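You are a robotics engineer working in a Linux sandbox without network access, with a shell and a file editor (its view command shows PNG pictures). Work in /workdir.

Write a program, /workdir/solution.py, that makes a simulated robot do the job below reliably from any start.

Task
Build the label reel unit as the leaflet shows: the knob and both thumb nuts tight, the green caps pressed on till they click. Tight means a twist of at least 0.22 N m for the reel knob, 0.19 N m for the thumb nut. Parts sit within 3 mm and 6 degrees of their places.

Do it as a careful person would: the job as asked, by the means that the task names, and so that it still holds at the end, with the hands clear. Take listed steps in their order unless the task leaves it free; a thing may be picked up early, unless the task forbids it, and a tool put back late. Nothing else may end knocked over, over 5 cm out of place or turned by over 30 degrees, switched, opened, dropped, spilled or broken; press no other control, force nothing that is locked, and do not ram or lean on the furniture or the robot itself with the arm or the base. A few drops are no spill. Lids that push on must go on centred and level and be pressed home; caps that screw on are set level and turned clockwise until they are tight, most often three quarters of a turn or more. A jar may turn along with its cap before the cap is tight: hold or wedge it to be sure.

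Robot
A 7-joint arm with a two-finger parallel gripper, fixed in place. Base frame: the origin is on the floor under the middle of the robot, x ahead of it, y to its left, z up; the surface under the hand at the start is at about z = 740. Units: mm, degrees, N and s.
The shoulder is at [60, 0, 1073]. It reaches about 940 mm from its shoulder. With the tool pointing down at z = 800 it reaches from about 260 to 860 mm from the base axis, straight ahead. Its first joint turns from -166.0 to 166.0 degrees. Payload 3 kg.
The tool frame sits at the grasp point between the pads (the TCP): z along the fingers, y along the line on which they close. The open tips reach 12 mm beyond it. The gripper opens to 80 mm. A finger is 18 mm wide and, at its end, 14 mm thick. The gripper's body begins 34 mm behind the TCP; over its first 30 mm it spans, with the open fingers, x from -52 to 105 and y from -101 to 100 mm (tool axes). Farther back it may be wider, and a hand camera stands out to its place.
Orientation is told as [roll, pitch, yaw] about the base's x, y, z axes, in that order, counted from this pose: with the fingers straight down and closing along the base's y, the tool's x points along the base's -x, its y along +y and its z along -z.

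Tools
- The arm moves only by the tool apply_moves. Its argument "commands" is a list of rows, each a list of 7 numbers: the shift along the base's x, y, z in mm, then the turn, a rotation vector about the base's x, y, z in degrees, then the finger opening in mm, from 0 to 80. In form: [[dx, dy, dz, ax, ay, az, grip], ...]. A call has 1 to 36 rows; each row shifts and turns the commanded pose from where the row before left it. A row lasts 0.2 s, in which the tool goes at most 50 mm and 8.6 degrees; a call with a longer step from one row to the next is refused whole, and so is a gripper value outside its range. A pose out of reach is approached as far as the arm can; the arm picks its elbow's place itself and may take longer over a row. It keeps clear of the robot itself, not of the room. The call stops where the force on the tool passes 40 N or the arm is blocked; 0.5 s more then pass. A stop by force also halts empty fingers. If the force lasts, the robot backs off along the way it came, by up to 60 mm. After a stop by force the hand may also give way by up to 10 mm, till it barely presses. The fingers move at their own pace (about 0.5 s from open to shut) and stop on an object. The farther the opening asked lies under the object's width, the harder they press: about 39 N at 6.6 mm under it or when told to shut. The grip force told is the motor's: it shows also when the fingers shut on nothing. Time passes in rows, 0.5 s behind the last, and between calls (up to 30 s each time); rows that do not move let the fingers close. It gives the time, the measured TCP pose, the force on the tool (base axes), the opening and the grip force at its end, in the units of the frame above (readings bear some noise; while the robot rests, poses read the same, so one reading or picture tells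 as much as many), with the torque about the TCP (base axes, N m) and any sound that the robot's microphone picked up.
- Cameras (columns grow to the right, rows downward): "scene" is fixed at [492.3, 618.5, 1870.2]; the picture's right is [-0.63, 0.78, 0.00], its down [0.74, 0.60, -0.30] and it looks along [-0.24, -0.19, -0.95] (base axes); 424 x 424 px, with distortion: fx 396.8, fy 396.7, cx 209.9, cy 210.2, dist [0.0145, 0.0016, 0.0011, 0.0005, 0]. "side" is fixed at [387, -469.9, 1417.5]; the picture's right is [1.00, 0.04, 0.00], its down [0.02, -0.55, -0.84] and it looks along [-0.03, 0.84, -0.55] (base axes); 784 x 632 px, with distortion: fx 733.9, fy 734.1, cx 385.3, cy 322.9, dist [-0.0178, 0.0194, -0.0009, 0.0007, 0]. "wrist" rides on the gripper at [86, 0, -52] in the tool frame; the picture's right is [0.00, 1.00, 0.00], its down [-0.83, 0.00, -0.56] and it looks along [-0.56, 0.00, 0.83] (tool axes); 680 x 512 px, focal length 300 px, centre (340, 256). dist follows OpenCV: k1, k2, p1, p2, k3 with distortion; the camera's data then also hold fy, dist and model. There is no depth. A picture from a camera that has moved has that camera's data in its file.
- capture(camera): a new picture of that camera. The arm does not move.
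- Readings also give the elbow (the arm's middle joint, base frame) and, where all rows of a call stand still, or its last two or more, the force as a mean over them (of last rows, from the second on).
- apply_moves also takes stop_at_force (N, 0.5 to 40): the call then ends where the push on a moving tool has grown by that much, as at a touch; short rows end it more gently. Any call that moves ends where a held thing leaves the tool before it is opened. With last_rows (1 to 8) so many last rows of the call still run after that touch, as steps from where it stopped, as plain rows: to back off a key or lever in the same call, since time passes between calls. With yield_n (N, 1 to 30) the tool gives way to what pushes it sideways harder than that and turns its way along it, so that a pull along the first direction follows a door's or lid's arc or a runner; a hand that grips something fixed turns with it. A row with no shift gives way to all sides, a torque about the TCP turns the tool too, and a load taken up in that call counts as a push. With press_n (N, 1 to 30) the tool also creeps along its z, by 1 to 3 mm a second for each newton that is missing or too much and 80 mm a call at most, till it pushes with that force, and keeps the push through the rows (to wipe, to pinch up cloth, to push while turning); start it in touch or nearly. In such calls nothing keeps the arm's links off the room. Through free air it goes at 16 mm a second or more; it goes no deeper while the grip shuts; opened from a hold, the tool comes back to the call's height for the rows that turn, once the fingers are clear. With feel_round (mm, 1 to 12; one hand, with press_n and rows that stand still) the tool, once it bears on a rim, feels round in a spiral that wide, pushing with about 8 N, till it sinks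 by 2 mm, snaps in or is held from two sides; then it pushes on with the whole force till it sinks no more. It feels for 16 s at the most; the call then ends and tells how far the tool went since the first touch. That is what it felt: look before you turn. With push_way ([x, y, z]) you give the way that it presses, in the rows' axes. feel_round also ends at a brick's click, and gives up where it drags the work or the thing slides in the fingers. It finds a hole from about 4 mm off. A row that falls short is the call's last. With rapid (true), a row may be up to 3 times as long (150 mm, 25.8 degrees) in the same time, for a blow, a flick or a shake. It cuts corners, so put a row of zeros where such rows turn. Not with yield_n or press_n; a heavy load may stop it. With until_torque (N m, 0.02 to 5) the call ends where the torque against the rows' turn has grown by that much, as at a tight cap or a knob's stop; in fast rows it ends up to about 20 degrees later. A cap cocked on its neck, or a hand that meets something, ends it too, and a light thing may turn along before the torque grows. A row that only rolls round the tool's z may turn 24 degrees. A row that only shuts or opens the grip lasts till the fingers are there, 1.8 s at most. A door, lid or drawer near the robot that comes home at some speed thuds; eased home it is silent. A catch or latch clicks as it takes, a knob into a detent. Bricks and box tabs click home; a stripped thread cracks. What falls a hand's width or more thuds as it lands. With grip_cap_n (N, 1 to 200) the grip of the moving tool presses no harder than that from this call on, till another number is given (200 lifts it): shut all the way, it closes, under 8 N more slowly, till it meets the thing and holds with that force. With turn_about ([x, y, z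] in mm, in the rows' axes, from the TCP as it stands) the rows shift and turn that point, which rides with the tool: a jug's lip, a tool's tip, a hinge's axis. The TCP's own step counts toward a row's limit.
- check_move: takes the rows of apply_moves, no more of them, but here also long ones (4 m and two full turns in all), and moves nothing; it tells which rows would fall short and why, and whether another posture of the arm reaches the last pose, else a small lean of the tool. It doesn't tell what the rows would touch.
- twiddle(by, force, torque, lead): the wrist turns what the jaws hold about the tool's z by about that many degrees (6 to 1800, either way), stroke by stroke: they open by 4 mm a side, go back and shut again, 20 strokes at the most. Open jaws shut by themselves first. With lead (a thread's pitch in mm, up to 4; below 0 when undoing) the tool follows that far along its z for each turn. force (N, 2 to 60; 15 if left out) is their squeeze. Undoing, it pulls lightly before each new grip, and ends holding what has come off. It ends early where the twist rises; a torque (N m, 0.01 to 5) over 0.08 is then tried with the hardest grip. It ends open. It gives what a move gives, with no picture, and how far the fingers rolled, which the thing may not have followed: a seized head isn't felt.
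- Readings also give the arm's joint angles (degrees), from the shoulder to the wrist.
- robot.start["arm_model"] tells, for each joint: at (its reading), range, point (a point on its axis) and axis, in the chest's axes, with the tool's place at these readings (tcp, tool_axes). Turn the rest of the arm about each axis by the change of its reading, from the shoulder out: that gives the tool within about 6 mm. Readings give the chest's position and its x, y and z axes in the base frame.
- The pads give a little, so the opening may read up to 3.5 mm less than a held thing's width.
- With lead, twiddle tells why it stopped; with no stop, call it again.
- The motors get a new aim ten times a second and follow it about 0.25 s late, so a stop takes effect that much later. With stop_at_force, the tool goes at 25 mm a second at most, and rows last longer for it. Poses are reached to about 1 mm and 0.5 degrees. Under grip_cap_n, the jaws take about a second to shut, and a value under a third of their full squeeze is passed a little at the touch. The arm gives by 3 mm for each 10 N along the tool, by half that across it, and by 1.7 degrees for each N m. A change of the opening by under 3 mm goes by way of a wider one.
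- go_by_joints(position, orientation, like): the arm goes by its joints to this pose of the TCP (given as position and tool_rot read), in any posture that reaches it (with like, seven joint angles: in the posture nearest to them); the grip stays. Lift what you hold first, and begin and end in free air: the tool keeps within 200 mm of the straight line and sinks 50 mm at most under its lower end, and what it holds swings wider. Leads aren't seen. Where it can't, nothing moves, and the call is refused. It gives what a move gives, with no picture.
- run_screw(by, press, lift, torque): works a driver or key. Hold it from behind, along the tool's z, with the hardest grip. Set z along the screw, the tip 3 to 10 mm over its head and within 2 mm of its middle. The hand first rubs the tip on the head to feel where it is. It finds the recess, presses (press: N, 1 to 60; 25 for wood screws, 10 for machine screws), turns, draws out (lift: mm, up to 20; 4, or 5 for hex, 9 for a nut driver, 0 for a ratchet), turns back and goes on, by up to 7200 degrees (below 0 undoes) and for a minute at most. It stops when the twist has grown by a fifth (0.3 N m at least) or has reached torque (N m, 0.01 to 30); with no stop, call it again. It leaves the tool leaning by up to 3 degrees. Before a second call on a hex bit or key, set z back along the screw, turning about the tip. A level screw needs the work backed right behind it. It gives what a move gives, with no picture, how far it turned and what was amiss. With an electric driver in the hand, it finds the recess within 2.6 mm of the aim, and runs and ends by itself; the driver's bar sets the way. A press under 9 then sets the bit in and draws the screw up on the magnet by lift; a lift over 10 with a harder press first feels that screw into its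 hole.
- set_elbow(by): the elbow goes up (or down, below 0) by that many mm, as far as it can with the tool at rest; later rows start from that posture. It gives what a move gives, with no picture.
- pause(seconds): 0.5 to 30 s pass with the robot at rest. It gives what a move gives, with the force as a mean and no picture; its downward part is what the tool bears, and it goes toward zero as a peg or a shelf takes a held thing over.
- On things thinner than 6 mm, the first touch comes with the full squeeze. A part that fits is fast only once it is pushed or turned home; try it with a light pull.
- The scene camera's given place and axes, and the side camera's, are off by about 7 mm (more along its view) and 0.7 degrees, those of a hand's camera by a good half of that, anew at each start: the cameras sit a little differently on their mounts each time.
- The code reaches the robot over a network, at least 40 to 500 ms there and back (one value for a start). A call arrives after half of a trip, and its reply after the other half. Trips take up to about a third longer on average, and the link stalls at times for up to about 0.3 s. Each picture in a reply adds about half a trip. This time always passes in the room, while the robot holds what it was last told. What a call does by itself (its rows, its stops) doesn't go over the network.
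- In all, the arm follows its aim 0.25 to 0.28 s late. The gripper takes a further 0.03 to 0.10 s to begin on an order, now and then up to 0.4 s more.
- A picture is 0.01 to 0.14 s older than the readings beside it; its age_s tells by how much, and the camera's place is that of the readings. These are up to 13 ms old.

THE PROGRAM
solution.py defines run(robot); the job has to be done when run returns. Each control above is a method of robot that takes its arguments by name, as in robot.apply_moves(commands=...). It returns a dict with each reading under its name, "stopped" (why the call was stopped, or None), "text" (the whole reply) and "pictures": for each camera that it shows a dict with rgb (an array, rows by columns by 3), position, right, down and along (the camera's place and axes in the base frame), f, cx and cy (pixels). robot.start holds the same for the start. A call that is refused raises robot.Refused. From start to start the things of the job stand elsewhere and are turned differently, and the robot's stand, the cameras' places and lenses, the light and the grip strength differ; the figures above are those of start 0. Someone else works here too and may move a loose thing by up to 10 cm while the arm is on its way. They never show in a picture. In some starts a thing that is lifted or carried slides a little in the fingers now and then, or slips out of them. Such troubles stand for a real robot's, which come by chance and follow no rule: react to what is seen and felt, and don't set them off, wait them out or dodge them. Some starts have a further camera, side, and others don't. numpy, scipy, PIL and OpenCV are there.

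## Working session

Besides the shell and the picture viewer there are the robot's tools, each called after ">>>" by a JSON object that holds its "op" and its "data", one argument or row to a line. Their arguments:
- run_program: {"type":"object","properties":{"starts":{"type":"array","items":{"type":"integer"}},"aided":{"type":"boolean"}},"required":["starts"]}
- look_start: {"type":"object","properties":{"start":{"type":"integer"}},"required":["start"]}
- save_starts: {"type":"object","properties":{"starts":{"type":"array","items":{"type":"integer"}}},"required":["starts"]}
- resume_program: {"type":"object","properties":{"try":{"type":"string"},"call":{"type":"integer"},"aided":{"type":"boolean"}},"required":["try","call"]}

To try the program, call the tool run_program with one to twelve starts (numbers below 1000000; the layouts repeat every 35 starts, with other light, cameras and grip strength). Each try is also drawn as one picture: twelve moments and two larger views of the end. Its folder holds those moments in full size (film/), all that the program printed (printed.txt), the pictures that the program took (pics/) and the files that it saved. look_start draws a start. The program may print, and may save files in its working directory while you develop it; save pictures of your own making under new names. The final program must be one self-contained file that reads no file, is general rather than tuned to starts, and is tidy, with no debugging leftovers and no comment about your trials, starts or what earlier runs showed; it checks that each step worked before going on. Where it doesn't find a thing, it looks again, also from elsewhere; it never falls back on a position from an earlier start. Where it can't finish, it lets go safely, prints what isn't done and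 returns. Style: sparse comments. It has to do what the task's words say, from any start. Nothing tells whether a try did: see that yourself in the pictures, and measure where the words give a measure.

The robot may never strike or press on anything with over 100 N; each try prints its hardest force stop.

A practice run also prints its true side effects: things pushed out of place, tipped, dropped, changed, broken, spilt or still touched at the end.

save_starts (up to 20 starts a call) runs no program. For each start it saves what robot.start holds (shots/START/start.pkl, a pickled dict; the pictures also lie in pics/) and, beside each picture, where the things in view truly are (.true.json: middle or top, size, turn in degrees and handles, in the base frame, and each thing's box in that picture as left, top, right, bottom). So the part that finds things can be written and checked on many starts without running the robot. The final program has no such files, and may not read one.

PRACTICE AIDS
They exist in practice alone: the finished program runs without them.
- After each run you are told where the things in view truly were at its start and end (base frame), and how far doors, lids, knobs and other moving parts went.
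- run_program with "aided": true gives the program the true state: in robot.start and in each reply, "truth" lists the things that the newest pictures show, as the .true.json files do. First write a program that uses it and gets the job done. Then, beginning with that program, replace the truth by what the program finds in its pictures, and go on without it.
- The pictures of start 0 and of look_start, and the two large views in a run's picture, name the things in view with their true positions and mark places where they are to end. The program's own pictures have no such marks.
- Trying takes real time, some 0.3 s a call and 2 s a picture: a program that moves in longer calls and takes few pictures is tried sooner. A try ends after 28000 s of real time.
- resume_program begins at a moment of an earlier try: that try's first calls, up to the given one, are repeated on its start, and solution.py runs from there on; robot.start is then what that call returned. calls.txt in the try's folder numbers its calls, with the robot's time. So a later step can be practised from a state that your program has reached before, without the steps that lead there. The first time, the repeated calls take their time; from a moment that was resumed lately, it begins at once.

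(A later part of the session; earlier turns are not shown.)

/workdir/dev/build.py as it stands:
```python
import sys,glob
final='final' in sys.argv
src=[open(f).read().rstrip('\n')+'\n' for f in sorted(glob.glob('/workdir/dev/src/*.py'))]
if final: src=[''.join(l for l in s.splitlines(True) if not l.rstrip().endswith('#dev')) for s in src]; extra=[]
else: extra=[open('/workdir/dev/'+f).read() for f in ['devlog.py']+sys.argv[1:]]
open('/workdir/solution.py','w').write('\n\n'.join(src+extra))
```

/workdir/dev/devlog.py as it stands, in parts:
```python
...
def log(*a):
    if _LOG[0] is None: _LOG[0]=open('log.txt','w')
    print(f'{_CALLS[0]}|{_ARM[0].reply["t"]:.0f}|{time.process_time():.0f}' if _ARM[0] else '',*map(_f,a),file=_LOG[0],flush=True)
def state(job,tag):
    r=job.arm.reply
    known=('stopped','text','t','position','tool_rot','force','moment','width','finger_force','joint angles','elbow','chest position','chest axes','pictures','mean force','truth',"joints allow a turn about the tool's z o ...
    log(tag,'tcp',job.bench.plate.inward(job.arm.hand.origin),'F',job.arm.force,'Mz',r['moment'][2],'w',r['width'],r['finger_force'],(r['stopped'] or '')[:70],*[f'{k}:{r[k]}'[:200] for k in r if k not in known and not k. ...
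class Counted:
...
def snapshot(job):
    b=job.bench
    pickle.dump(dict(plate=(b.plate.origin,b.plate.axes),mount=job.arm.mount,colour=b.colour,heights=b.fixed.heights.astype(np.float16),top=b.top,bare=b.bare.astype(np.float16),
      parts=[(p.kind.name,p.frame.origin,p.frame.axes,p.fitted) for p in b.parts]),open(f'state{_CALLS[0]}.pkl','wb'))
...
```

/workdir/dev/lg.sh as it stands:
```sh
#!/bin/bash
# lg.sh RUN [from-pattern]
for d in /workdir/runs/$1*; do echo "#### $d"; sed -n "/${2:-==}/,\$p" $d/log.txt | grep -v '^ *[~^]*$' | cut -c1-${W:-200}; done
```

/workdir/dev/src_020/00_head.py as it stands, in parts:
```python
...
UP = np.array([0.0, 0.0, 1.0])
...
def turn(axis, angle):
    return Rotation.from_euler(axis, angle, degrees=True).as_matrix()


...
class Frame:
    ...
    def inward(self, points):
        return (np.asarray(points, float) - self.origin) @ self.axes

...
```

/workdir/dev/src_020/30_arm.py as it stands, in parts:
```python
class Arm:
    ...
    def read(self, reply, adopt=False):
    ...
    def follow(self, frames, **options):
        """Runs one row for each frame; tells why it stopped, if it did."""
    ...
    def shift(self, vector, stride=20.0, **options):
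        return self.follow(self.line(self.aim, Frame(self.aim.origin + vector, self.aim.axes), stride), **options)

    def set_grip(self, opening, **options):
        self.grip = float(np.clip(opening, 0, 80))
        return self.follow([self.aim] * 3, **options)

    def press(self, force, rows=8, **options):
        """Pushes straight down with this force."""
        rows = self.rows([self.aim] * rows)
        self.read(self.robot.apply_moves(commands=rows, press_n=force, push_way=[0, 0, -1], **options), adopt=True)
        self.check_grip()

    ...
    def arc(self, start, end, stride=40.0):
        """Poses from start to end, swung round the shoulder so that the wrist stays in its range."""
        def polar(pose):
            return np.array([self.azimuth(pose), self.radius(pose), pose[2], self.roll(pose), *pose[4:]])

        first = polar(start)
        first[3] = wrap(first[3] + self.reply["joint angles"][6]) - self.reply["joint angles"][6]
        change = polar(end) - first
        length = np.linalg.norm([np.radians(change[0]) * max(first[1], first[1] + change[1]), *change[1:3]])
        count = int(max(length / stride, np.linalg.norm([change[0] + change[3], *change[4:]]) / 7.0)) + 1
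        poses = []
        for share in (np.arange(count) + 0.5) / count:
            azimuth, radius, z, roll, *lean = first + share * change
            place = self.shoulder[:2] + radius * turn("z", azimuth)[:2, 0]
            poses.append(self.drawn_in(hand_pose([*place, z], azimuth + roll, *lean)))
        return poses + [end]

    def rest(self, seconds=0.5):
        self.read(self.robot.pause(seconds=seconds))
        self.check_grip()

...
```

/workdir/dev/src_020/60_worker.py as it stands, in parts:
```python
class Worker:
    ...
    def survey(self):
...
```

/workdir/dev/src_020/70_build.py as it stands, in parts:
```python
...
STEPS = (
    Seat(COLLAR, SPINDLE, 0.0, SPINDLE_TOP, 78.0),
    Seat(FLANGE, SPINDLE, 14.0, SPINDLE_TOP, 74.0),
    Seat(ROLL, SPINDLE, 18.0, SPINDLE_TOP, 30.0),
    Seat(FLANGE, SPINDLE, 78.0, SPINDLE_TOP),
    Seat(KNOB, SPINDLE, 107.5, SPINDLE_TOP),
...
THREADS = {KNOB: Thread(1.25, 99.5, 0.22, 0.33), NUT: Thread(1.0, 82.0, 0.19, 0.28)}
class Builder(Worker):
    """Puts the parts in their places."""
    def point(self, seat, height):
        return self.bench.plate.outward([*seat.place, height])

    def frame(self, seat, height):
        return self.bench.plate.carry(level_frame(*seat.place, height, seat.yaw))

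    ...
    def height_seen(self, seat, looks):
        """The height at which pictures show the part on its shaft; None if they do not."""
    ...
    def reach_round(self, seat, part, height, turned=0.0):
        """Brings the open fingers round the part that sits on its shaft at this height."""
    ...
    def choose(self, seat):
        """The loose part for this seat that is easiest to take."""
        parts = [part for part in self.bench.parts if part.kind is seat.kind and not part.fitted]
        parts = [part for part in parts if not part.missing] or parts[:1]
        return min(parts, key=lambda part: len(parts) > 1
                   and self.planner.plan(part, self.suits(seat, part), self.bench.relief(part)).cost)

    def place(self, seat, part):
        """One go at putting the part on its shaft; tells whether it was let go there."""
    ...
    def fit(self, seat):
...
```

View /workdir/runs/020_start27/film.png

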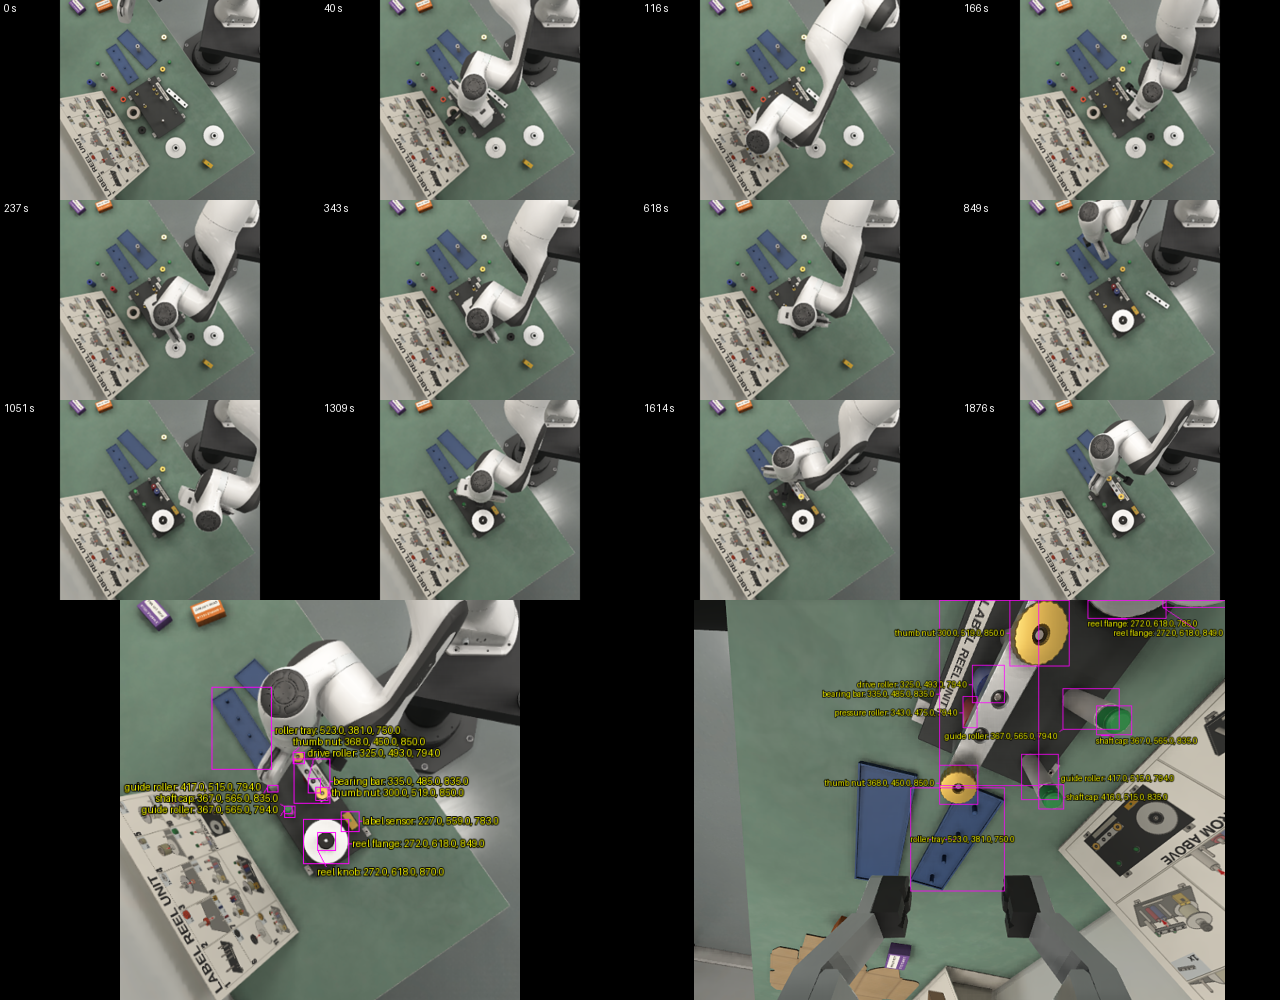

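```bash
cd /workdir; cat dev/x6.py; W=260 dev/lg.sh 020_start27 "== thumb nut" | head -60; W=220 dev/lg.sh 020_start33 "== reel knob" | head -24
```

```text
def yaw_of(w,seat,cap=True):
    if cap: w.arm.truth=w.robot.capture(camera='wrist').get('truth')
    ts=[t for t in (w.arm.truth or []) if t['name'].endswith(seat.kind.name) and np.linalg.norm((t['centre']-w.point(seat,0))[:2])<10]
    return (ts[0]['yaw'],ts[0]['centre'][2]) if ts else None
def down(w,seat):
    log('==',seat.kind.name); arm=w.arm; thread=THREADS[seat.kind]; part=w.choose(seat)
    while not w.place(seat,part): pass
    height=w.height_seen(seat,(None,(220,0,0))); w.reach_round(seat,part,height); arm.set_grip(arm.grip,grip_cap_n=200)
    for k in range(6):
        reply=arm.read(w.robot.twiddle(by=1080.,force=15,torque=0.11,lead=thread.lead),adopt=True); state(w,'  twiddle'); log('   yaw',repr(yaw_of(w,seat)))
        if reply['stopped']: break
    arm.grip=arm.width; arm.shift(30*UP,10); part.fitted=True; part.frame=w.frame(seat,thread.home)
    return part
def ramp(w,seat,part,step,n,limit):
    arm=w.arm; thread=THREADS[seat.kind]
    w.reach_round(seat,part,thread.home); arm.set_grip(0,grip_cap_n=200); arm.rest(); log('  ramp',step,repr(yaw_of(w,seat)),arm.reply['moment'][2],arm.reply['finger_force'])
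    for k in range(n):
        arm.follow([Frame(arm.aim.origin,turn('z',-step)@arm.aim.axes)]); m=arm.reply['moment'][2]
        c=w.robot.capture(camera='wrist'); arm.truth=c.get('truth')
        log('   hand',arm.reply['tool_rot'][2],'M',m,'w',arm.width,'F',arm.force,repr(yaw_of(w,seat,False)))
        if m>limit: break
    arm.set_grip(arm.width+14); arm.shift(30*UP,10); log('   end',repr(yaw_of(w,seat)))
def series(w,seat,part,torques):
    arm=w.arm; thread=THREADS[seat.kind]
    for tq in torques:
        w.reach_round(seat,part,thread.home); arm.set_grip(arm.grip,grip_cap_n=200)
        arm.read(w.robot.twiddle(by=120.,force=15,torque=tq,lead=thread.lead),adopt=True); state(w,f'  twiddle {tq}'); log('   yaw',repr(yaw_of(w,seat)))
        arm.grip=arm.width; arm.shift(30*UP,10)
def run(robot):
    w=Builder(Counted(robot))
    try:
        w.survey(); snapshot(w)
        w.fit(STEPS[12])
        p=down(w,STEPS[13]); ramp(w,STEPS[13],p,2.5,28,.45)
        p=down(w,STEPS[14]); series(w,STEPS[14],p,(.12,.18,.24,.30,.36)); ramp(w,STEPS[14],p,8,8,.5)
        for s in STEPS[:4]: w.fit(s)
        p=down(w,STEPS[4]); series(w,STEPS[4],p,(.14,.22)); ramp(w,STEPS[4],p,2.5,16,.5); series(w,STEPS[4],p,(.40,))
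    except Exception: log(traceback.format_exc())
#### /workdir/runs/020_start27
400|1099|121 == thumb nut
403|1107|123   plan 0.03 [268.3 -218.9 -4.5] pitch 0.00 roll 1.67 42.42
406|1113|123   near 0.94 1.00 [-0.6 0.4 0.0] 0.00
410|1122|124   grip 24.80 of 26.43 22.70 at [0.5 -0.2 -1.0] j [39, 19, -1, 160, 10, 2, -8]
414|1130|125   hold 0.83 [-1.0 -0.0 0.5] 1.48 0.83 
415|1135|125   centred [-1.1 0.0 -0.1]
416|1139|125   centred [-0.0 0.4 -0.2]
417|1141|125   down [14.2 -34.7 88.2] want 88.00 True
421|1146|125   seat 88.00 seen 87.64 share 0.88 colour 1.00
425|1215|125   twiddle tcp [14.0 -34.3 101.2] F [0.0 -0.2 0.3] Mz -0.02 w 38.90 0.00  fingers rolled:1010.0 strokes:7
426|1275|125   twiddle tcp [14.6 -34.8 100.4] F [-0.1 0.0 -0.1] Mz 0.00 w 38.60 0.10  fingers rolled:900.0 strokes:6
427|1309|125     [ t at the wrist rose to the torque asked for   ]
427|1309|125   twiddle tcp [14.8 -35.2 100.6] F [-0.1 -0.2 0.1] Mz -0.04 w 38.60 0.10 the twist at the wrist rose to the torque asked for fingers rolled:256.0 strokes:4
430|1312|126   seat 88.00 seen 82.04 share 0.90 colour 1.00
474|1371|126   wring 0.22 11 10 7 4 2 1 -1 11 12 17 11 20 21 24 18 19 16 15 8 8 6 4 0 2 0 -10 1 15 22 19 13 21 12 13 12 10 1 8 -1 3 | 21.70 25.20 [1.2 3.7 -0.2]
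482|1420|126   twiddle tcp [14.2 -36.0 98.0] F [-0.4 0.5 -0.0] Mz -0.01 w 39.50 0.10  fingers rolled:193.0 strokes:5
485|1423|127   seat 88.00 seen 81.79 share 0.95 colour 1.00
530|1486|127   wring 0.23 8 5 -4 -5 -3 17 22 20 22 18 18 15 13 11 5 6 -4 0 -4 -4 9 17 21 14 19 15 18 12 7 11 7 5 -1 3 0 1 11 26 23 19 | 22.00 25.20 [-0.1 0.0 0.0]
532|1489|127 == thumb nut
535|1495|128   plan 0.03 [136.4 -124.3 -4.5] pitch 0.00 roll -2.04 42.42
538|1501|128   near 0.94 1.00 [-0.2 0.4 0.0] 0.00
542|1510|128   grip 25.70 of 26.42 21.80 at [0.6 -0.2 0.9] j [56, 25, -1, 143, 2, 11, 0]
546|1517|129   hold 0.86 [-1.2 0.0 0.6] 1.18 0.89 
547|1522|130   centred [0.8 -0.2 -0.1]
548|1525|130   centred [-0.3 -0.4 0.0]
549|1528|130   down [112.3 -33.9 94.1] want 88.00 True
550|1530|130   pressed [111.1 -34.6 88.2]
554|1536|130   seat 88.00 seen 87.62 share 0.97 colour 0.99
560|1614|130   twiddle tcp [111.5 -34.9 101.2] F [-0.3 -0.3 0.0] Mz -0.03 w 39.80 0.10  fingers rolled:1030.0 strokes:7
561|1674|130   twiddle tcp [111.4 -34.8 100.4] F [-0.4 0.0 -0.1] Mz -0.01 w 39.10 0.00  fingers rolled:900.0 strokes:6
562|1709|130     [ t at the wrist rose to the torque asked for   ]
562|1709|130   twiddle tcp [111.4 -34.9 100.1] F [0.0 0.1 -0.2] Mz 0.00 w 39.10 0.00 the twist at the wrist rose to the torque asked for fingers rolled:230.0 strokes:4
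565|1712|130   seat 88.00 seen 82.03 share 0.95 colour 0.97
609|1770|131   wring 0.21 15 18 17 21 20 16 16 21 14 13 8 9 6 3 6 1 -1 -2 10 20 19 15 22 20 10 12 5 9 5 6 1 3 -9 -4 15 18 26 20 16 17 | 22.20 25.20 [0.4 -0.5 0.0]
617|1804|131     [ t at the wrist rose to the torque asked for   ]
617|1804|131   twiddle tcp [112.1 -34.8 97.9] F [0.0 0.1 -0.1] Mz 0.01 w 40.80 0.00 the twist at the wrist rose to the torque asked for fingers rolled:64.0 strokes:3
620|1807|132   seat 88.00 seen 81.44 share 0.90 colour 1.00
665|1870|132   wring 0.23 20 11 16 10 12 10 2 2 7 -2 -1 -6 2 18 25 17 20 12 14 14 9 11 11 0 7 4 -1 2 15 20 29 19 19 16 11 16 11 10 5 2 | 21.90 25.30 [0.7 0.2 0.2]
668|1876|132 ALL DONE
#### /workdir/runs/020_start33
147|321|93 == reel knob
150|326|94   plan 0.24 [-266.3 -81.8 -2.0] pitch 0.00 roll 14.54 51.83
153|331|94   near 0.86 1.00 [-0.5 -1.0 0.0] 0.00
157|339|94   grip 34.20 of 35.83 27.60 at [0.7 0.2 -0.4] j [81, 38, -12, 116, 16, 27, -26]
161|345|96   hold 0.57 [-0.8 -0.0 -0.0] 0.86 0.59 
162|349|96   centred [-0.5 0.1 -0.1]
163|352|96   centred [-0.0 0.1 -0.3]
164|355|96   down [-75.1 15.2 112.2] want 107.50 True
165|356|96   pressed [-75.3 13.8 107.0]
169|360|96   seat 107.50 seen 106.22 share 0.69 colour 0.97
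174|436|96   twiddle tcp [-75.5 15.0 120.5] F [-0.1 -0.0 0.1] Mz 0.04 w 53.60 0.10  fingers rolled:1030.0 strokes:7
175|500|96   twiddle tcp [-75.1 14.8 118.2] F [-0.1 -0.2 -0.1] Mz 0.01 w 53.60 0.00  fingers rolled:900.0 strokes:6
176|528|96   twiddle tcp [-75.1 14.7 117.5] F [-0.1 -0.2 -0.1] Mz -0.02 w 53.60 0.10  fingers rolled:186.0 strokes:3
179|530|96   seat 107.50 seen 98.88 share 0.79 colour 0.97
225|580|97   wring 0.30 4 0 3 5 -1 0 -1 3 1 5 5 5 8 9 1 9 2 9 4 7 12 9 12 13 15 23 14 19 16 25 19 36 34 19 27 23 26 23 15 -6 | 35.10 34.30 [-1.8 -1.8 4.3]
227|582|97 == pressure roller
230|588|98   plan 0.04 [414.1 -132.5 38.0] pitch 0.00 roll -2.22 37.87
233|593|99   near 0.96 1.00 [0.8 0.2 0.0] 0.00
237|600|99   grip 21.60 of 21.87 27.60 at [-0.0 -0.5 -0.6] j [14, 43, -13, 99, 15, 40, -7]
241|610|100   hold 0.86 [0.5 0.0 -0.5] 0.82 0.85 
242|614|100   centred [-0.5 0.5 0.5]
243|617|100   centred [0.5 -0.2 0.0]
245|626|100   down [75.7 -35.0 2.2] want 2.50 False
```

```bash
cd /workdir; ls runs | tr '\n' ' '; for d in runs/*/; do f=$(grep -h -m1 -E "wring" $d/log.txt 2>/dev/null | sed 's/.*| //' | cut -c1-6); [ -n "$f" ] && echo -n "$d $f; "; done; echo; cat runs/018*/log.txt | grep -v "find\|hold\|centred" | cut -c1-220 | sed -n 1,90p | grep -n -i "yaw\|turn\|wring\|ramp" | head -30
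```

```text
003_start0 004_start0 005_start0 006_start14 006_start16 006_start19 006_start2 006_start25 006_start26 006_start27 006_start4 006_start7 006_start9 007_start9 008_start0 009_start0 010_start0 011_start0 012_start0 013_start0 014_start0 014_start1 015_start0 015_start1 015_start3 015_start4 015_start5 015_start6 016_start0 016_start1 016_start2 016_start26 016_start6 016_start7 017_start0 017_start1 017_start6 018_start0 018_start1 018_start6 019_start0 019_start7 020_start16 020_start2 020_start26 020_start27 020_start33 020_start4 runs/016_start0/ rest 0; runs/016_start1/ rest 0; runs/016_start2/ rest 0; runs/016_start6/ rest 0; runs/016_start7/ rest 0; runs/020_start16/ 34.20 ; runs/020_start2/ 36.70 ; runs/020_start26/ 40.00 ; runs/020_start27/ 22.00 ; runs/020_start33/ 35.10 ; runs/020_start4/ 27.70 ; 
17:87|294|110    yaw (34.0, 854.0)
19:89|356|110    yaw (-140.0, 851.0)
22:91|393|110    yaw (-75.0, 850.0)
23:98|408|111   ramp 2.50 (-75.0, 850.0) -0.04 39.40
60:186|597|117    yaw (-9.0, 854.0)
62:188|660|117    yaw (178.0, 851.0)
65:190|696|117    yaw (-111.0, 850.0)
68:196|719|117    yaw (-117.0, 850.0)
71:202|740|117    yaw (-123.0, 850.0)
73:210|780|118    yaw (-124.0, 850.0)
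75:218|816|118    yaw (-126.0, 850.0)
77:224|843|118    yaw (-127.0, 850.0)
78:230|853|119   ramp 8 (-127.0, 850.0) -0.07 38.60
```

```bash
cd /workdir; ls runs/020_start33 | head -30; sed -n '174,176p;184,186p;220,227p' runs/020_start33/calls.txt | cut -c1-400; sed -n 22,58p runs/018_start0/log.txt | cut -c1-150; sed -n 66,92p runs/018_start0/log.txt | cut -c1-190
```

```text
calls.txt
film
film.png
hands.pkl
holds.pkl
log.txt
pics
printed.txt
solution.py
state106.pkl
state127.pkl
state147.pkl
state227.pkl
state249.pkl
state273.pkl
state293.pkl
state315.pkl
state337.pkl
state358.pkl
state38.pkl
state380.pkl
state401.pkl
state456.pkl
state500.pkl
state83.pkl
174 435.6 s twiddle
175 499.6 s twiddle
176 527.5 s twiddle
184 543.3 s apply_moves
185 544.5 s pause
186 545.3 s apply_moves
220 574.5 s apply_moves
221 575.4 s apply_moves
222 576.2 s apply_moves
223 577.1 s apply_moves
224 577.9 s apply_moves
225 579.5 s apply_moves
226 581.0 s apply_moves
227 582.4 s apply_moves
51|145|101   hold [-0.4 -0.0 -0.4] 0.42 [-1.3 -0.0 0.6] 0.48
52|149|101   centred [-0.3 0.6 -0.8]
53|153|101   centred [1.4 -1.0 0.7]
54|156|101   centred [-0.9 -0.6 -0.5]
55|160|101   down [63.9 -34.9 74.2] want 68.00 True
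56|163|101   pressed [63.5 -34.7 67.9]
60|168|101   seat 68.00 seen 67.98 share 0.85 colour 0.58
60|168|101 == thumb nut
63|180|108   plan 0.04 [148.7 -199.4 -4.5] pitch 0.00 roll -2.27 42.48
66|188|109   near 0.91 1.00 [-0.5 0.8 0.0] 0.00
70|197|109   grip 25.20 of 26.48 27.90 at [0.0 0.8 -0.8] j [47, 18, 0, 165, -4, -3, 5]
74|205|110   hold [-1.1 0.0 0.2] 0.92 [-1.3 0.0 0.3] 0.94
75|209|110   centred [-0.7 -1.7 0.8]
76|212|110   centred [-0.3 1.3 -0.7]
77|216|110   centred [0.1 -0.7 -0.0]
78|218|110   down [14.9 -34.9 88.1] want 88.00 True
82|224|110   seat 88.00 seen 88.32 share 0.93 colour 1.00
86|294|110   twiddle tcp [15.4 -35.1 102.0] F [0.1 -0.2 0.1] Mz 0.00 w 40.10 0.00  fingers rolled:990.0 strokes:7
87|294|110    yaw (34.0, 854.0)
88|356|110   twiddle tcp [14.3 -35.0 99.4] F [-0.3 0.1 0.0] Mz -0.01 w 38.80 0.00  fingers rolled:890.0 strokes:6
89|356|110    yaw (-140.0, 851.0)
90|393|110     [ t at the wrist rose to the torque asked for   ]
90|393|110   twiddle tcp [14.7 -35.0 98.9] F [0.1 -0.0 -0.2] Mz -0.01 w 38.80 0.00 the twist at the wrist rose to the torque asked for fingers rolled:
91|393|110    yaw (-75.0, 850.0)
98|408|111   ramp 2.50 (-75.0, 850.0) -0.04 39.40
100|410|111    hand 42.90 M 0.15 w 25.00 F [0.1 0.8 -0.2] (-77.0, 850.0)
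102|412|111    hand 40.50 M 0.23 w 25.00 F [0.4 1.2 -0.8] (-79.0, 850.0)
104|414|111    hand 37.80 M 0.15 w 25.00 F [-0.1 -0.6 0.0] (-80.0, 850.0)
106|416|111    hand 35.30 M 0.12 w 25.40 F [0.0 0.1 0.3] (-80.0, 850.0)
108|418|111    hand 32.80 M 0.10 w 25.30 F [0.6 -1.4 0.3] (-80.0, 850.0)
110|421|111    hand 30.20 M 0.11 w 25.20 F [-0.2 -0.2 0.3] (-80.0, 850.0)
112|423|111    hand 27.80 M -0.01 w 25.10 F [0.1 4.6 -0.2] (-80.0, 850.0)
114|425|111    hand 25.50 M 0.20 w 25.10 F [-0.8 0.5 0.3] (-80.0, 850.0)
116|427|111    hand 23.20 M 0.29 w 24.80 F [0.3 -1.2 0.3] (-82.0, 850.0)
118|429|111    hand 20.70 M 0.28 w 24.80 F [-1.5 2.3 1.1] (-84.0, 850.0)
120|430|111    hand 18.40 M 0.35 w 24.80 F [-2.0 2.8 -0.4] (-86.0, 850.0)
122|432|111    hand 15.80 M 0.40 w 24.80 F [-2.7 0.5 0.9] (-88.0, 850.0)
138|448|111    hand -4.40 M 0.21 w 25.50 F [-1.3 -1.8 1.4] (-94.0, 850.0)
140|450|111    hand -6.90 M 0.20 w 25.50 F [1.1 1.4 -0.2] (-94.0, 850.0)
142|452|111    hand -9.60 M 0.11 w 25.10 F [-1.1 0.4 0.2] (-94.0, 850.0)
144|454|111    hand -12.10 M 0.12 w 25.00 F [-0.1 -1.2 1.3] (-94.0, 850.0)
146|456|111    hand -14.90 M 0.07 w 24.90 F [-0.2 -0.1 1.9] (-94.0, 850.0)
148|457|111    hand -17.20 M 0.17 w 24.80 F [0.7 -0.2 0.3] (-94.0, 850.0)
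150|459|111    hand -19.50 M 0.30 w 24.80 F [0.1 2.2 -0.4] (-94.0, 850.0)
152|461|112    hand -21.60 M 0.45 w 24.80 F [1.1 0.8 -0.1] (-94.0, 850.0)
154|463|112    hand -23.90 M 0.41 w 24.90 F [-1.0 -1.5 2.0] (-95.0, 850.0)
157|467|112    end (-95.0, 850.0)
157|467|112 == thumb nut
160|474|114   plan 0.49 [446.4 138.9 -4.5] pitch 0.00 roll -29.35 42.42
163|482|115   near 0.94 1.00 [0.6 -1.5 0.0] 0.00
167|492|115   grip 25.30 of 26.43 27.10 at [-0.5 -0.5 -0.2] j [20, 56, 2, 81, -3, 44, 31]
171|500|116   hold [-0.7 0.0 0.2] 0.94 [-0.9 -0.0 0.3] 0.94
172|505|116   centred [-0.9 0.5 -0.2]
173|508|116   centred [0.0 0.9 0.3]
174|512|116   centred [-0.5 -0.5 0.2]
175|514|116   down [111.8 -34.9 88.2] want 88.00 True
179|519|116   seat 88.00 seen 87.88 share 0.93 colour 0.96
185|597|117   twiddle tcp [111.8 -35.5 101.0] F [0.0 0.2 0.1] Mz 0.02 w 40.60 0.10  fingers rolled:990.0 strokes:7
186|597|117    yaw (-9.0, 854.0)
187|660|117   twiddle tcp [111.8 -35.4 98.7] F [0.2 0.1 -0.0] Mz 0.00 w 40.00 0.00  fingers rolled:900.0 strokes:6
188|660|117    yaw (178.0, 851.0)
189|696|117     [ t at the wrist rose to the torque asked for   ]
189|696|117   twiddle tcp [111.9 -35.6 97.8] F [-0.1 -0.0 0.2] Mz 0.01 w 39.00 0.10 the twist at the wrist rose to the torque asked for fingers rolled:284.0 strokes:4
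190|696|117    yaw (-111.0, 850.0)
```

```bash
cd /workdir
cat > dev/x8.py <<'EOF'
def yaw_of(w,seat,cap=True):
    if cap: w.arm.truth=w.robot.capture(camera='wrist').get('truth')
    ts=[t for t in (w.arm.truth or []) if t['name'].endswith(seat.kind.name) and np.linalg.norm((t['centre']-w.point(seat,0))[:2])<10]
    return ts[0]['yaw'] if ts else None
def down(w,seat):
    log('==',seat.kind.name); arm=w.arm; thread=THREADS[seat.kind]; part=w.choose(seat)
    while not w.place(seat,part): pass
    height=w.height_seen(seat,(None,(220,0,0))); w.reach_round(seat,part,height); arm.set_grip(arm.grip,grip_cap_n=200)
    for k in range(6):
        reply=arm.read(w.robot.twiddle(by=1080.,force=15,torque=0.12,lead=thread.lead),adopt=True); state(w,'  twiddle'); log('   yaw',repr(yaw_of(w,seat)))
        if reply['stopped']: break
    arm.grip=arm.width; arm.shift(30*UP,10); part.fitted=True; part.frame=w.frame(seat,thread.home)
    return part
def turnrows(arm,step,n,**o):
    rows=[[0,0,0,0,0,-float(step),float(arm.grip)]]*n
    return arm.read(w_robot[0].apply_moves(commands=rows,**o),adopt=True)
w_robot=[None]
def spin(w,seat,part,step,n,tag='',dz=0,**o):
    arm=w.arm; w.reach_round(seat,part,THREADS[seat.kind].home+dz,40); arm.set_grip(0,grip_cap_n=200); arm.rest(); y0=yaw_of(w,seat)
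    r=turnrows(arm,step,n,**o); log('  SPIN',tag,step,n,repr(o),'yaw',y0,'->',yaw_of(w,seat),'M',r['moment'][2],r['finger_force'],arm.width,'F',arm.force,(r['stopped'] or '')[:60],r['joint angles'])
    arm.set_grip(arm.width+14); arm.shift(30*UP,10)
def slow(w,seat,part):
    arm=w.arm; w.reach_round(seat,part,THREADS[seat.kind].home,40); arm.set_grip(0,grip_cap_n=200); arm.rest(); y0=yaw_of(w,seat); out=[]
    for k in range(22):
        arm.follow([Frame(arm.aim.origin,turn('z',-2)@arm.aim.axes)]); out.append(arm.reply['moment'][2])
    log('  SLOW yaw',y0,'->',yaw_of(w,seat),' '.join(f'{100*t:.0f}' for t in out))
    arm.set_grip(arm.width+14); arm.shift(30*UP,10)
def twid(w,seat,part,tq):
    arm=w.arm; thread=THREADS[seat.kind]; w.reach_round(seat,part,thread.home); arm.set_grip(arm.grip,grip_cap_n=200); y0=yaw_of(w,seat)
    r=arm.read(w.robot.twiddle(by=120.,force=15,torque=tq,lead=thread.lead),adopt=True); log('  TWID',tq,'yaw',y0,'->',yaw_of(w,seat),(r['stopped'] or '')[:80],r['text'][-300:].replace('\n',' '))
    arm.grip=arm.width; arm.shift(30*UP,10)
def top(w,seat,part):
    arm=w.arm; thread=THREADS[seat.kind]; w.reach_round(seat,part,thread.home,40); y0=yaw_of(w,seat); arm.shift(20*UP,10); arm.set_grip(16)
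    arm.shift(-12*UP,1.5,stop_at_force=7); arm.press(28,6); log('   pressed',arm.force,w.bench.plate.inward(arm.hand.origin))
    r=turnrows(arm,6,8,press_n=28,push_way=[0,0,-1]); m=r['moment'][2]; f=arm.force; arm.shift(30*UP,10); arm.set_grip(45)
    log('  TOP yaw',y0,'->',yaw_of(w,seat),'M',m,f)
def wedge(w,seat,part,d):
    arm=w.arm; thread=THREADS[seat.kind]; w.reach_round(seat,part,thread.home,40); y0=yaw_of(w,seat)
    centre=arm.aim.origin.copy(); x=arm.aim.axes[:,0]
    arm.shift((9+d)*x,4); arm.set_grip(0,grip_cap_n=200); arm.rest(); log('   wedge F',arm.force,arm.width)
    out=[]
    for k in range(12):
        R=turn('z',-4); arm.follow([Frame(centre+R@(arm.aim.origin-centre),R@arm.aim.axes)])
        out.append(arm.reply['moment'][2]+np.cross(arm.hand.origin-centre,arm.force)[2]/1000)
    log('  WEDGE',d,'yaw',y0,'->',yaw_of(w,seat),' '.join(f'{100*t:.0f}' for t in out),arm.force,arm.width)
    arm.set_grip(45); arm.shift(30*UP,10)
def run(robot):
    w=Builder(Counted(robot)); w_robot[0]=w.robot
    try:
        w.survey(); snapshot(w); w.bench.unit=[(seat.kind, w.frame(seat, seat.height)) for seat in STEPS]
        w.fit(STEPS[12])
        s=STEPS[13]; p=down(w,s); slow(w,s,p); slow(w,s,p); spin(w,s,p,8,8); spin(w,s,p,23,3); spin(w,s,p,23,3); twid(w,s,p,.35)
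        for tq in (.15,.2,.25,.3): spin(w,s,p,23,3,until_torque=tq)
        slow(w,s,p)
        s=STEPS[14]; p=down(w,s); twid(w,s,p,.35); slow(w,s,p); top(w,s,p); spin(w,s,p,23,3,'deep',-3); wedge(w,s,p,4); slow(w,s,p)
    except Exception: log(traceback.format_exc())
EOF
python3 dev/build.py x8.py
```

```text
(no output)
```

>>> {"op": "run_program", "data": {
  "starts": [27,1],
  "aided": true
}}

```text
start 27: the program ran to its end; ended at 1083 s after 408 calls; force stops 0; side effects: none; picture: runs/021_start27/film.png
truly, at the start (base frame, mm): spacer collar middle [477.0, 552.0, 747.0], turned 87.0 degrees; reel flange middle [189.0, 723.0, 751.0], turned 4.0 degrees; reel flange middle [26.0, 633.0, 751.0], turned 172.0 degrees; small label roll middle [410.0, 607.0, 770.0], turned -105.0 degrees; label sensor middle [37.0, 761.0, 763.0], turned -25.0 degrees; drive roller middle [637.0, 510.0, 772.0], turned -149.0 degrees; pressure roller middle [527.0, 519.0, 772.0], turned 132.0 degrees; guide roller middle [585.0, 465.0, 772.0], turned -28.0 degrees; guide roller middle [457.0, 300.0, 777.0], turned -5.0 degrees; bearing bar middle [228.0, 494.0, 747.0], turned 150.0 degrees; reel knob middle [358.0, 676.0, 750.0], turned -30.0 degrees; thumb nut middle [322.0, 370.0, 748.0], turned -126.0 degrees; thumb nut middle [349.0, 210.0, 748.0], turned 85.0 degrees; shaft cap middle [297.0, 327.0, 748.0], turned 95.0 degrees; shaft cap middle [640.0, 405.0, 748.0], turned -150.0 degrees; small parts tray middle [468.0, 294.0, 744.0], turned -35.0 degrees
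truly, at the end (base frame, mm): spacer collar middle [477.0, 552.0, 747.0], turned 87.0 degrees; reel flange middle [189.0, 723.0, 751.0], turned 4.0 degrees; reel flange middle [26.0, 633.0, 751.0], turned 172.0 degrees; small label roll middle [410.0, 607.0, 770.0], turned -105.0 degrees; label sensor middle [37.0, 761.0, 763.0], turned -25.0 degrees; drive roller middle [637.0, 510.0, 772.0], turned -149.0 degrees; pressure roller middle [527.0, 519.0, 772.0], turned 132.0 degrees; guide roller middle [585.0, 465.0, 772.0], turned -28.0 degrees; guide roller middle [457.0, 300.0, 777.0], turned -5.0 degrees; bearing bar middle [334.0, 484.0, 835.0], turned 135.0 degrees; reel knob middle [358.0, 676.0, 750.0], turned -30.0 degrees; thumb nut middle [368.0, 450.0, 850.0], turned -163.0 degrees; thumb nut middle [300.0, 519.0, 850.0], turned 55.0 degrees; shaft cap middle [297.0, 327.0, 748.0], turned 95.0 degrees; shaft cap middle [640.0, 405.0, 748.0], turned -150.0 degrees; roller tray middle [523.0, 381.0, 750.0], turned -45.0 degrees

start 1: the program ran to its end; ended at 908 s after 405 calls; force stops 1, the hardest at 40 N; side effects: none; picture: runs/021_start1/film.png
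truly, at the start (base frame, mm): spacer collar middle [382.0, 356.0, 747.0], turned 152.0 degrees; reel flange middle [493.0, 213.0, 751.0], turned 141.0 degrees; reel flange middle [289.0, 395.0, 751.0], turned -150.0 degrees; small label roll middle [353.0, 507.0, 770.0], turned -127.0 degrees; label sensor middle [468.0, 664.0, 763.0], turned -111.0 degrees; drive roller middle [888.0, 117.0, 772.0], turned 163.0 degrees; pressure roller middle [529.0, 70.0, 772.0], turned -19.0 degrees; guide roller middle [731.0, 86.0, 772.0], turned -135.0 degrees; guide roller middle [876.0, 240.0, 772.0], turned -144.0 degrees; bearing bar middle [627.0, -33.0, 747.0], turned -47.0 degrees; reel knob middle [435.0, 533.0, 750.0], turned 168.0 degrees; thumb nut middle [698.0, -134.0, 748.0], turned 59.0 degrees; thumb nut middle [361.0, 244.0, 748.0], turned 42.0 degrees; shaft cap middle [713.0, 337.0, 748.0], turned -176.0 degrees; shaft cap middle [449.0, 133.0, 748.0], turned 7.0 degrees
truly, at the end (base frame, mm): spacer collar middle [382.0, 356.0, 747.0], turned 152.0 degrees; reel flange middle [493.0, 213.0, 751.0], turned 141.0 degrees; reel flange middle [289.0, 395.0, 751.0], turned -150.0 degrees; small label roll middle [353.0, 507.0, 770.0], turned -127.0 degrees; label sensor middle [468.0, 664.0, 763.0], turned -111.0 degrees; drive roller middle [888.0, 117.0, 772.0], turned 163.0 degrees; pressure roller middle [529.0, 70.0, 772.0], turned -19.0 degrees; guide roller middle [731.0, 86.0, 772.0], turned -135.0 degrees; guide roller middle [876.0, 240.0, 772.0], turned -144.0 degrees; bearing bar middle [582.0, 237.0, 835.0], turned -45.0 degrees; reel knob middle [435.0, 533.0, 750.0], turned 168.0 degrees; thumb nut middle [616.0, 203.0, 850.0], turned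 83.0 degrees; thumb nut middle [547.0, 272.0, 850.0], turned 11.0 degrees; shaft cap middle [713.0, 337.0, 748.0], turned -176.0 degrees; shaft cap middle [449.0, 133.0, 748.0], turned 7.0 degrees; roller tray middle [770.0, 134.0, 750.0], turned -45.0 degrees
```

```bash
cd /workdir; for d in runs/021*; do echo "## $d"; grep -E "SPIN|SLOW|TWID|TOP|WEDGE|wedge|pressed|yaw|Error|line |\[ " $d/log.txt | cut -c1-250; done
```

```text
## runs/021_start1
83|233|42    yaw 90.0
85|294|42    yaw -91.0
86|328|42     [ t at the wrist rose to the torque asked for   ]
87|328|42    yaw 31.0
118|360|43   SLOW yaw 31.00 -> 19.00 6 0 -6 12 13 20 15 18 15 14 27 28 26 15 22 22 21 18 15 9 11 9
148|389|43   SLOW yaw 19.00 -> 17.00 14 24 12 8 5 5 7 0 -2 -2 16 25 28 32 14 27 15 17 12 13 10 7
157|402|43   SPIN  8 8 {} yaw 17.00 -> 17.00 M 0.02 27.30 25.50 F [0.8 1.0 0.5]  [39.2 21.0 -9.8 126.0 6.3 33.2 3.0]
166|414|44   SPIN  23 3 {} yaw 17.00 -> 16.00 M 0.04 27.30 25.70 F [1.7 -1.0 -0.7]  [42.6 21.4 -13.2 125.5 8.6 33.8 7.7]
177|433|44   SPIN  23 3 {} yaw 16.00 -> 15.00 M 0.07 27.00 25.50 F [-1.1 0.8 0.1]  [47.0 21.9 -17.5 125.3 11.5 34.7 4.7]
185|451|44   TWID 0.35 yaw 15.00 -> 15.00  0.08, 0.52, -0.08] moment: [-0.01, -0.02, 0.03] width: 40.9 finger_force: 0.0 joint angles: [49.9, 22.1, -20.4, 125.5, 13.3, 34.5, 94.7] elbow: [204.2, 128.4, 1336.8] chest position: [-0.0, -0.1, 1073.0] che
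193|468|45     [ in row 3: the torque grew by the amount asked; the commanded pose is now the measu   ]
194|468|45   SPIN  23 3 {'until_torque': 0.15} yaw 15.00 -> 14.00 M 0.06 27.00 25.40 F [0.8 -0.5 -0.1] stopped in row 3: the torque grew by the amount asked; the c [39.5 21.2 -10.1 125.7 6.6 33.5 0.8]
204|484|45   SPIN  23 3 {'until_torque': 0.2} yaw 14.00 -> 13.00 M 0.10 27.30 25.30 F [-0.8 -0.3 -0.8]  [43.5 21.3 -14.0 125.8 9.0 33.6 6.5]
215|503|45   SPIN  23 3 {'until_torque': 0.25} yaw 13.00 -> 13.00 M 0.21 27.00 25.50 F [-0.2 3.0 0.3]  [46.3 21.8 -16.8 125.3 11.0 34.4 5.5]
225|520|46   SPIN  23 3 {'until_torque': 0.3} yaw 13.00 -> 12.00 M 0.14 26.70 25.40 F [-0.6 0.3 0.1]  [50.7 22.2 -21.0 125.7 13.9 34.1 3.6]
256|552|46   SLOW yaw 12.00 -> 11.00 30 17 19 23 18 16 11 10 3 0 1 -8 -5 17 26 28 31 20 18 15 19 14
276|590|48   pressed [112.1 -35.8 88.2]
287|667|48    yaw 140.0
289|727|48    yaw -40.0
290|761|48     [ t at the wrist rose to the torque asked for   ]
291|761|49    yaw 104.0
298|777|49   TWID 0.35 yaw 104.00 -> 96.00  [0.01, 0.16, -0.08] moment: [0.03, -0.05, -0.02] width: 40.3 finger_force: 0.0 joint angles: [33.5, 25.9, -13.6, 118.2, 9.6, 37.0, 88.4] elbow: [246.7, 101.9, 1321.9] chest position: [-0.0, -0.1, 1073.0] ch
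328|811|49   SLOW yaw 96.00 -> 89.00 -1 19 16 25 30 28 27 20 12 24 13 17 13 8 9 3 -2 -5 -4 13 19 29
339|834|49    pressed [-8.6 -3.4 23.2] [112.8 -34.7 111.1]
341|837|49     [ in row 2: the force on the tool passed its limit at 40 N (the readings are from af  1, the hardest at 40 N ]
343|838|49   TOP yaw 89.00 -> 89.00 M 0.32 [-6.3 -12.8 30.0]
351|850|50   SPIN deep 23 3 {} yaw 89.00 -> 84.00 M -0.05 26.90 25.30 F [-1.0 -1.1 1.1]  [25.4 25.6 -5.3 118.3 3.9 36.2 1.3]
360|866|50    wedge F [-2.6 -1.8 0.9] 22.90
363|868|50     [ in row 1: the held thing left the tool; the commanded pose is now the measured one  1, the hardest at 40 N ]
373|876|50   WEDGE 4 yaw 84.00 -> 84.00 4 -2 2 -2 2 3 -1 -1 0 -2 1 1 [0.0 -1.1 0.6] 0.00
403|905|50   SLOW yaw 84.00 -> 83.00 14 13 3 2 5 -3 -10 13 23 25 26 23 20 21 22 17 14 3 5 -2 -3 -1
## runs/021_start27
85|275|40    yaw 150.0
87|336|40    yaw -31.0
88|371|40     [ t at the wrist rose to the torque asked for   ]
89|371|40    yaw 72.0
118|408|41   SLOW yaw 72.00 -> 63.00 13 17 17 21 19 18 11 15 13 4 12 2 7 3 -6 -1 10 21 23 27 24 11
150|457|41   SLOW yaw 63.00 -> 61.00 3 -5 -2 10 20 22 18 14 15 7 11 7 10 8 -1 1 0 -4 14 15 23 20
159|474|41   SPIN  8 8 {} yaw 60.00 -> 60.00 M 0.02 21.80 25.40 F [-1.2 3.6 0.7]  [82.2 23.5 -16.8 122.7 11.2 35.0 36.5]
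170|497|42   SPIN  23 3 {} yaw 60.00 -> 57.00 M -0.14 21.40 25.00 F [0.1 2.0 1.9]  [85.4 24.0 -20.0 122.4 14.1 35.8 39.8]
179|514|42   SPIN  23 3 {} yaw 57.00 -> 56.00 M 0.01 21.50 25.30 F [0.2 2.7 -0.1]  [89.3 24.8 -23.9 122.1 17.0 36.4 37.4]
189|542|42   TWID 0.35 yaw 56.00 -> 56.00  : [0.14, -0.19, -0.1] moment: [0.0, -0.02, 0.01] width: 39.3 finger_force: 0.1 joint angles: [107.3, 30.4, -42.2, 120.9, 32.0, 40.0, 118.4] elbow: [50.3, 217.4, 1315.9] chest position: [0.0, 0.1, 1072.9] che
198|566|42     [ in row 3: the torque grew by the amount asked; the commanded pose is now the measu   ]
199|566|42   SPIN  23 3 {'until_torque': 0.15} yaw 56.00 -> 57.00 M 0.14 22.00 25.30 F [-0.5 0.3 0.2] stopped in row 3: the torque grew by the amount asked; the c [93.6 25.5 -28.1 122.3 20.0 36.5 -11.3]
207|582|43     [ in row 3: the torque grew by the amount asked; the commanded pose is now the measu   ]
208|582|43   SPIN  23 3 {'until_torque': 0.2} yaw 57.00 -> 57.00 M -0.03 21.60 25.10 F [0.1 1.7 0.8] stopped in row 3: the torque grew by the amount asked; the c [99.2 27.1 -33.7 122.0 24.4 37.2 12.6]
218|602|43   SPIN  23 3 {'until_torque': 0.25} yaw 57.00 -> 56.00 M -0.11 22.40 25.10 F [-0.6 -0.5 0.0]  [103.9 28.9 -38.6 121.5 28.6 38.6 30.0]
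228|622|43   SPIN  23 3 {'until_torque': 0.3} yaw 57.00 -> 56.00 M 0.00 22.10 25.50 F [0.1 -0.2 -0.5]  [106.2 29.9 -41.2 121.1 31.3 40.1 27.8]
259|668|44   SLOW yaw 56.00 -> 55.00 0 0 0 7 -2 -5 9 21 23 22 16 16 17 14 6 5 9 0 0 -3 -7 9
289|790|46    yaw -70.0
291|852|46    yaw 110.0
292|886|46     [ t at the wrist rose to the torque asked for   ]
293|886|46    yaw -150.0
300|906|46   TWID 0.35 yaw -150.00 -> -155.00   [0.05, -0.12, 0.04] moment: [-0.04, 0.01, 0.03] width: 39.4 finger_force: 0.1 joint angles: [82.8, 21.4, -26.5, 128.0, 17.2, 33.8, 118.4] elbow: [120.8, 179.4, 1336.7] chest position: [0.0, 0.1, 1072.9]
331|956|47   SLOW yaw -155.00 -> -159.00 11 8 9 3 0 -2 0 21 22 23 18 21 16 9 15 15 8 10 8 2 5 -3
340|976|47    pressed [-3.3 -6.9 23.8] [112.1 -33.8 111.1]
344|982|47   TOP yaw -159.00 -> -160.00 M 0.10 [1.7 -3.7 27.7]
354|1003|47   SPIN deep 23 3 {} yaw -160.00 -> -163.00 M 0.06 22.00 25.50 F [-1.6 1.8 -0.7]  [84.4 22.4 -28.0 127.6 18.8 34.0 26.5]
363|1024|48    wedge F [-0.8 -0.5 0.0] 23.00
366|1028|48     [ in row 1: the held thing left the tool; the commanded pose is now the measured one   ]
376|1038|48   WEDGE 4 yaw -163.00 -> -162.00 -2 8 -2 -0 0 2 0 -1 -5 -4 -4 1 [-0.5 -1.3 0.0] 0.00
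406|1079|48   SLOW yaw -162.00 -> -163.00 19 5 9 12 6 7 -2 0 0 -2 11 19 19 14 17 14 10 18 12 7 6 7
```

```bash
cd /workdir
for s in 27 4 2; do W=170 dev/lg.sh 020_start$s "== shaft cap" | sed '/== bearing bar/q' | grep -E "down|pressed|home|snap|seat|grip|\[ "; done
```

```text
342|965|114   grip 15.10 of 16.01 22.40 at [-0.6 0.8 -0.3] j [44, 22, 6, 152, -19, 7, 16]
349|984|115   down [29.1 45.3 67.5] want 67.50 True
350|987|115     [  snap  ]
350|987|115   home True 66.20
354|992|116   seat 67.50 seen 67.77 share 0.84 colour 0.92
364|1014|117   grip 15.50 of 16.02 22.00 at [0.9 0.2 0.6] j [25, 54, 12, 84, -15, 43, 6]
372|1036|118   down [99.6 45.8 67.0] want 67.50 False
373|1038|118     [  snap  ]
373|1038|118   home True 65.80
377|1044|118   seat 67.50 seen 66.03 share 0.86 colour 1.00
383|954|195   grip 15.10 of 16.02 27.90 at [0.7 0.2 -0.4] j [-15, 71, 1, 51, -1, 58, -6]
389|966|197   down [30.0 45.3 74.6] want 67.50 True
390|968|197   pressed [30.3 45.3 67.5]
391|970|197     [  snap  ]
391|970|197   home True 66.40
395|975|197   seat 67.50 seen 66.15 share 0.93 colour 1.00
405|995|202   grip 15.40 of 16.01 27.90 at [0.5 0.6 -0.4] j [-18, 74, -1, 48, 1, 54, -3]
406|996|202   set down [420.3 -129.6 -4.8] pitch -4.00 roll 2.96 lean 1.00
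423|1026|205   grip 15.10 of 16.05 28.00 at [0.4 -0.3 -0.4] j [-35, 51, -7, 90, 8, 40, -8]
430|1043|206     [ in row 10: the force on the tool changed by as much as was asked; the commanded po snap  ]
430|1043|206   down [100.3 44.4 66.6] want 67.50 True
430|1043|206   home True 66.60
434|1047|206   seat 67.50 seen 66.01 share 0.93 colour 1.00
310|830|120   grip 15.20 of 15.98 24.00 at [0.1 1.4 1.6] j [67, 22, 3, 150, -10, 8, 5]
317|847|121   down [29.7 45.4 67.5] want 67.50 False
318|849|121     [  snap  ]
318|849|121   home True 66.51
322|854|121   seat 67.50 seen 69.05 share 0.80 colour 0.82
338|892|125   grip 15.80 of 16.30 30.40 at [0.9 1.7 0.5] j [56, 20, -4, 157, 24, 3, 15]
339|894|140   set down [244.0 -212.2 -5.6] pitch 0.00 roll 192.26 lean 90.00
364|974|145   grip 15.20 of 16.05 24.90 at [-0.4 -0.3 0.2] j [103, 47, -49, 150, 59, 12, 54]
365|975|146   set down [246.1 -196.3 -3.5] pitch 48.00 roll 12.43 lean 16.90
391|1031|150   grip 15.40 of 15.97 24.30 at [-0.7 -0.6 -1.1] j [65, 27, -28, 148, 58, 14, -55]
398|1048|152   down [100.5 45.7 67.2] want 67.50 True
399|1051|152     [  snap  ]
399|1051|152   home True 66.31
403|1055|152   seat 67.50 seen 68.81 share 0.84 colour 0.87
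```

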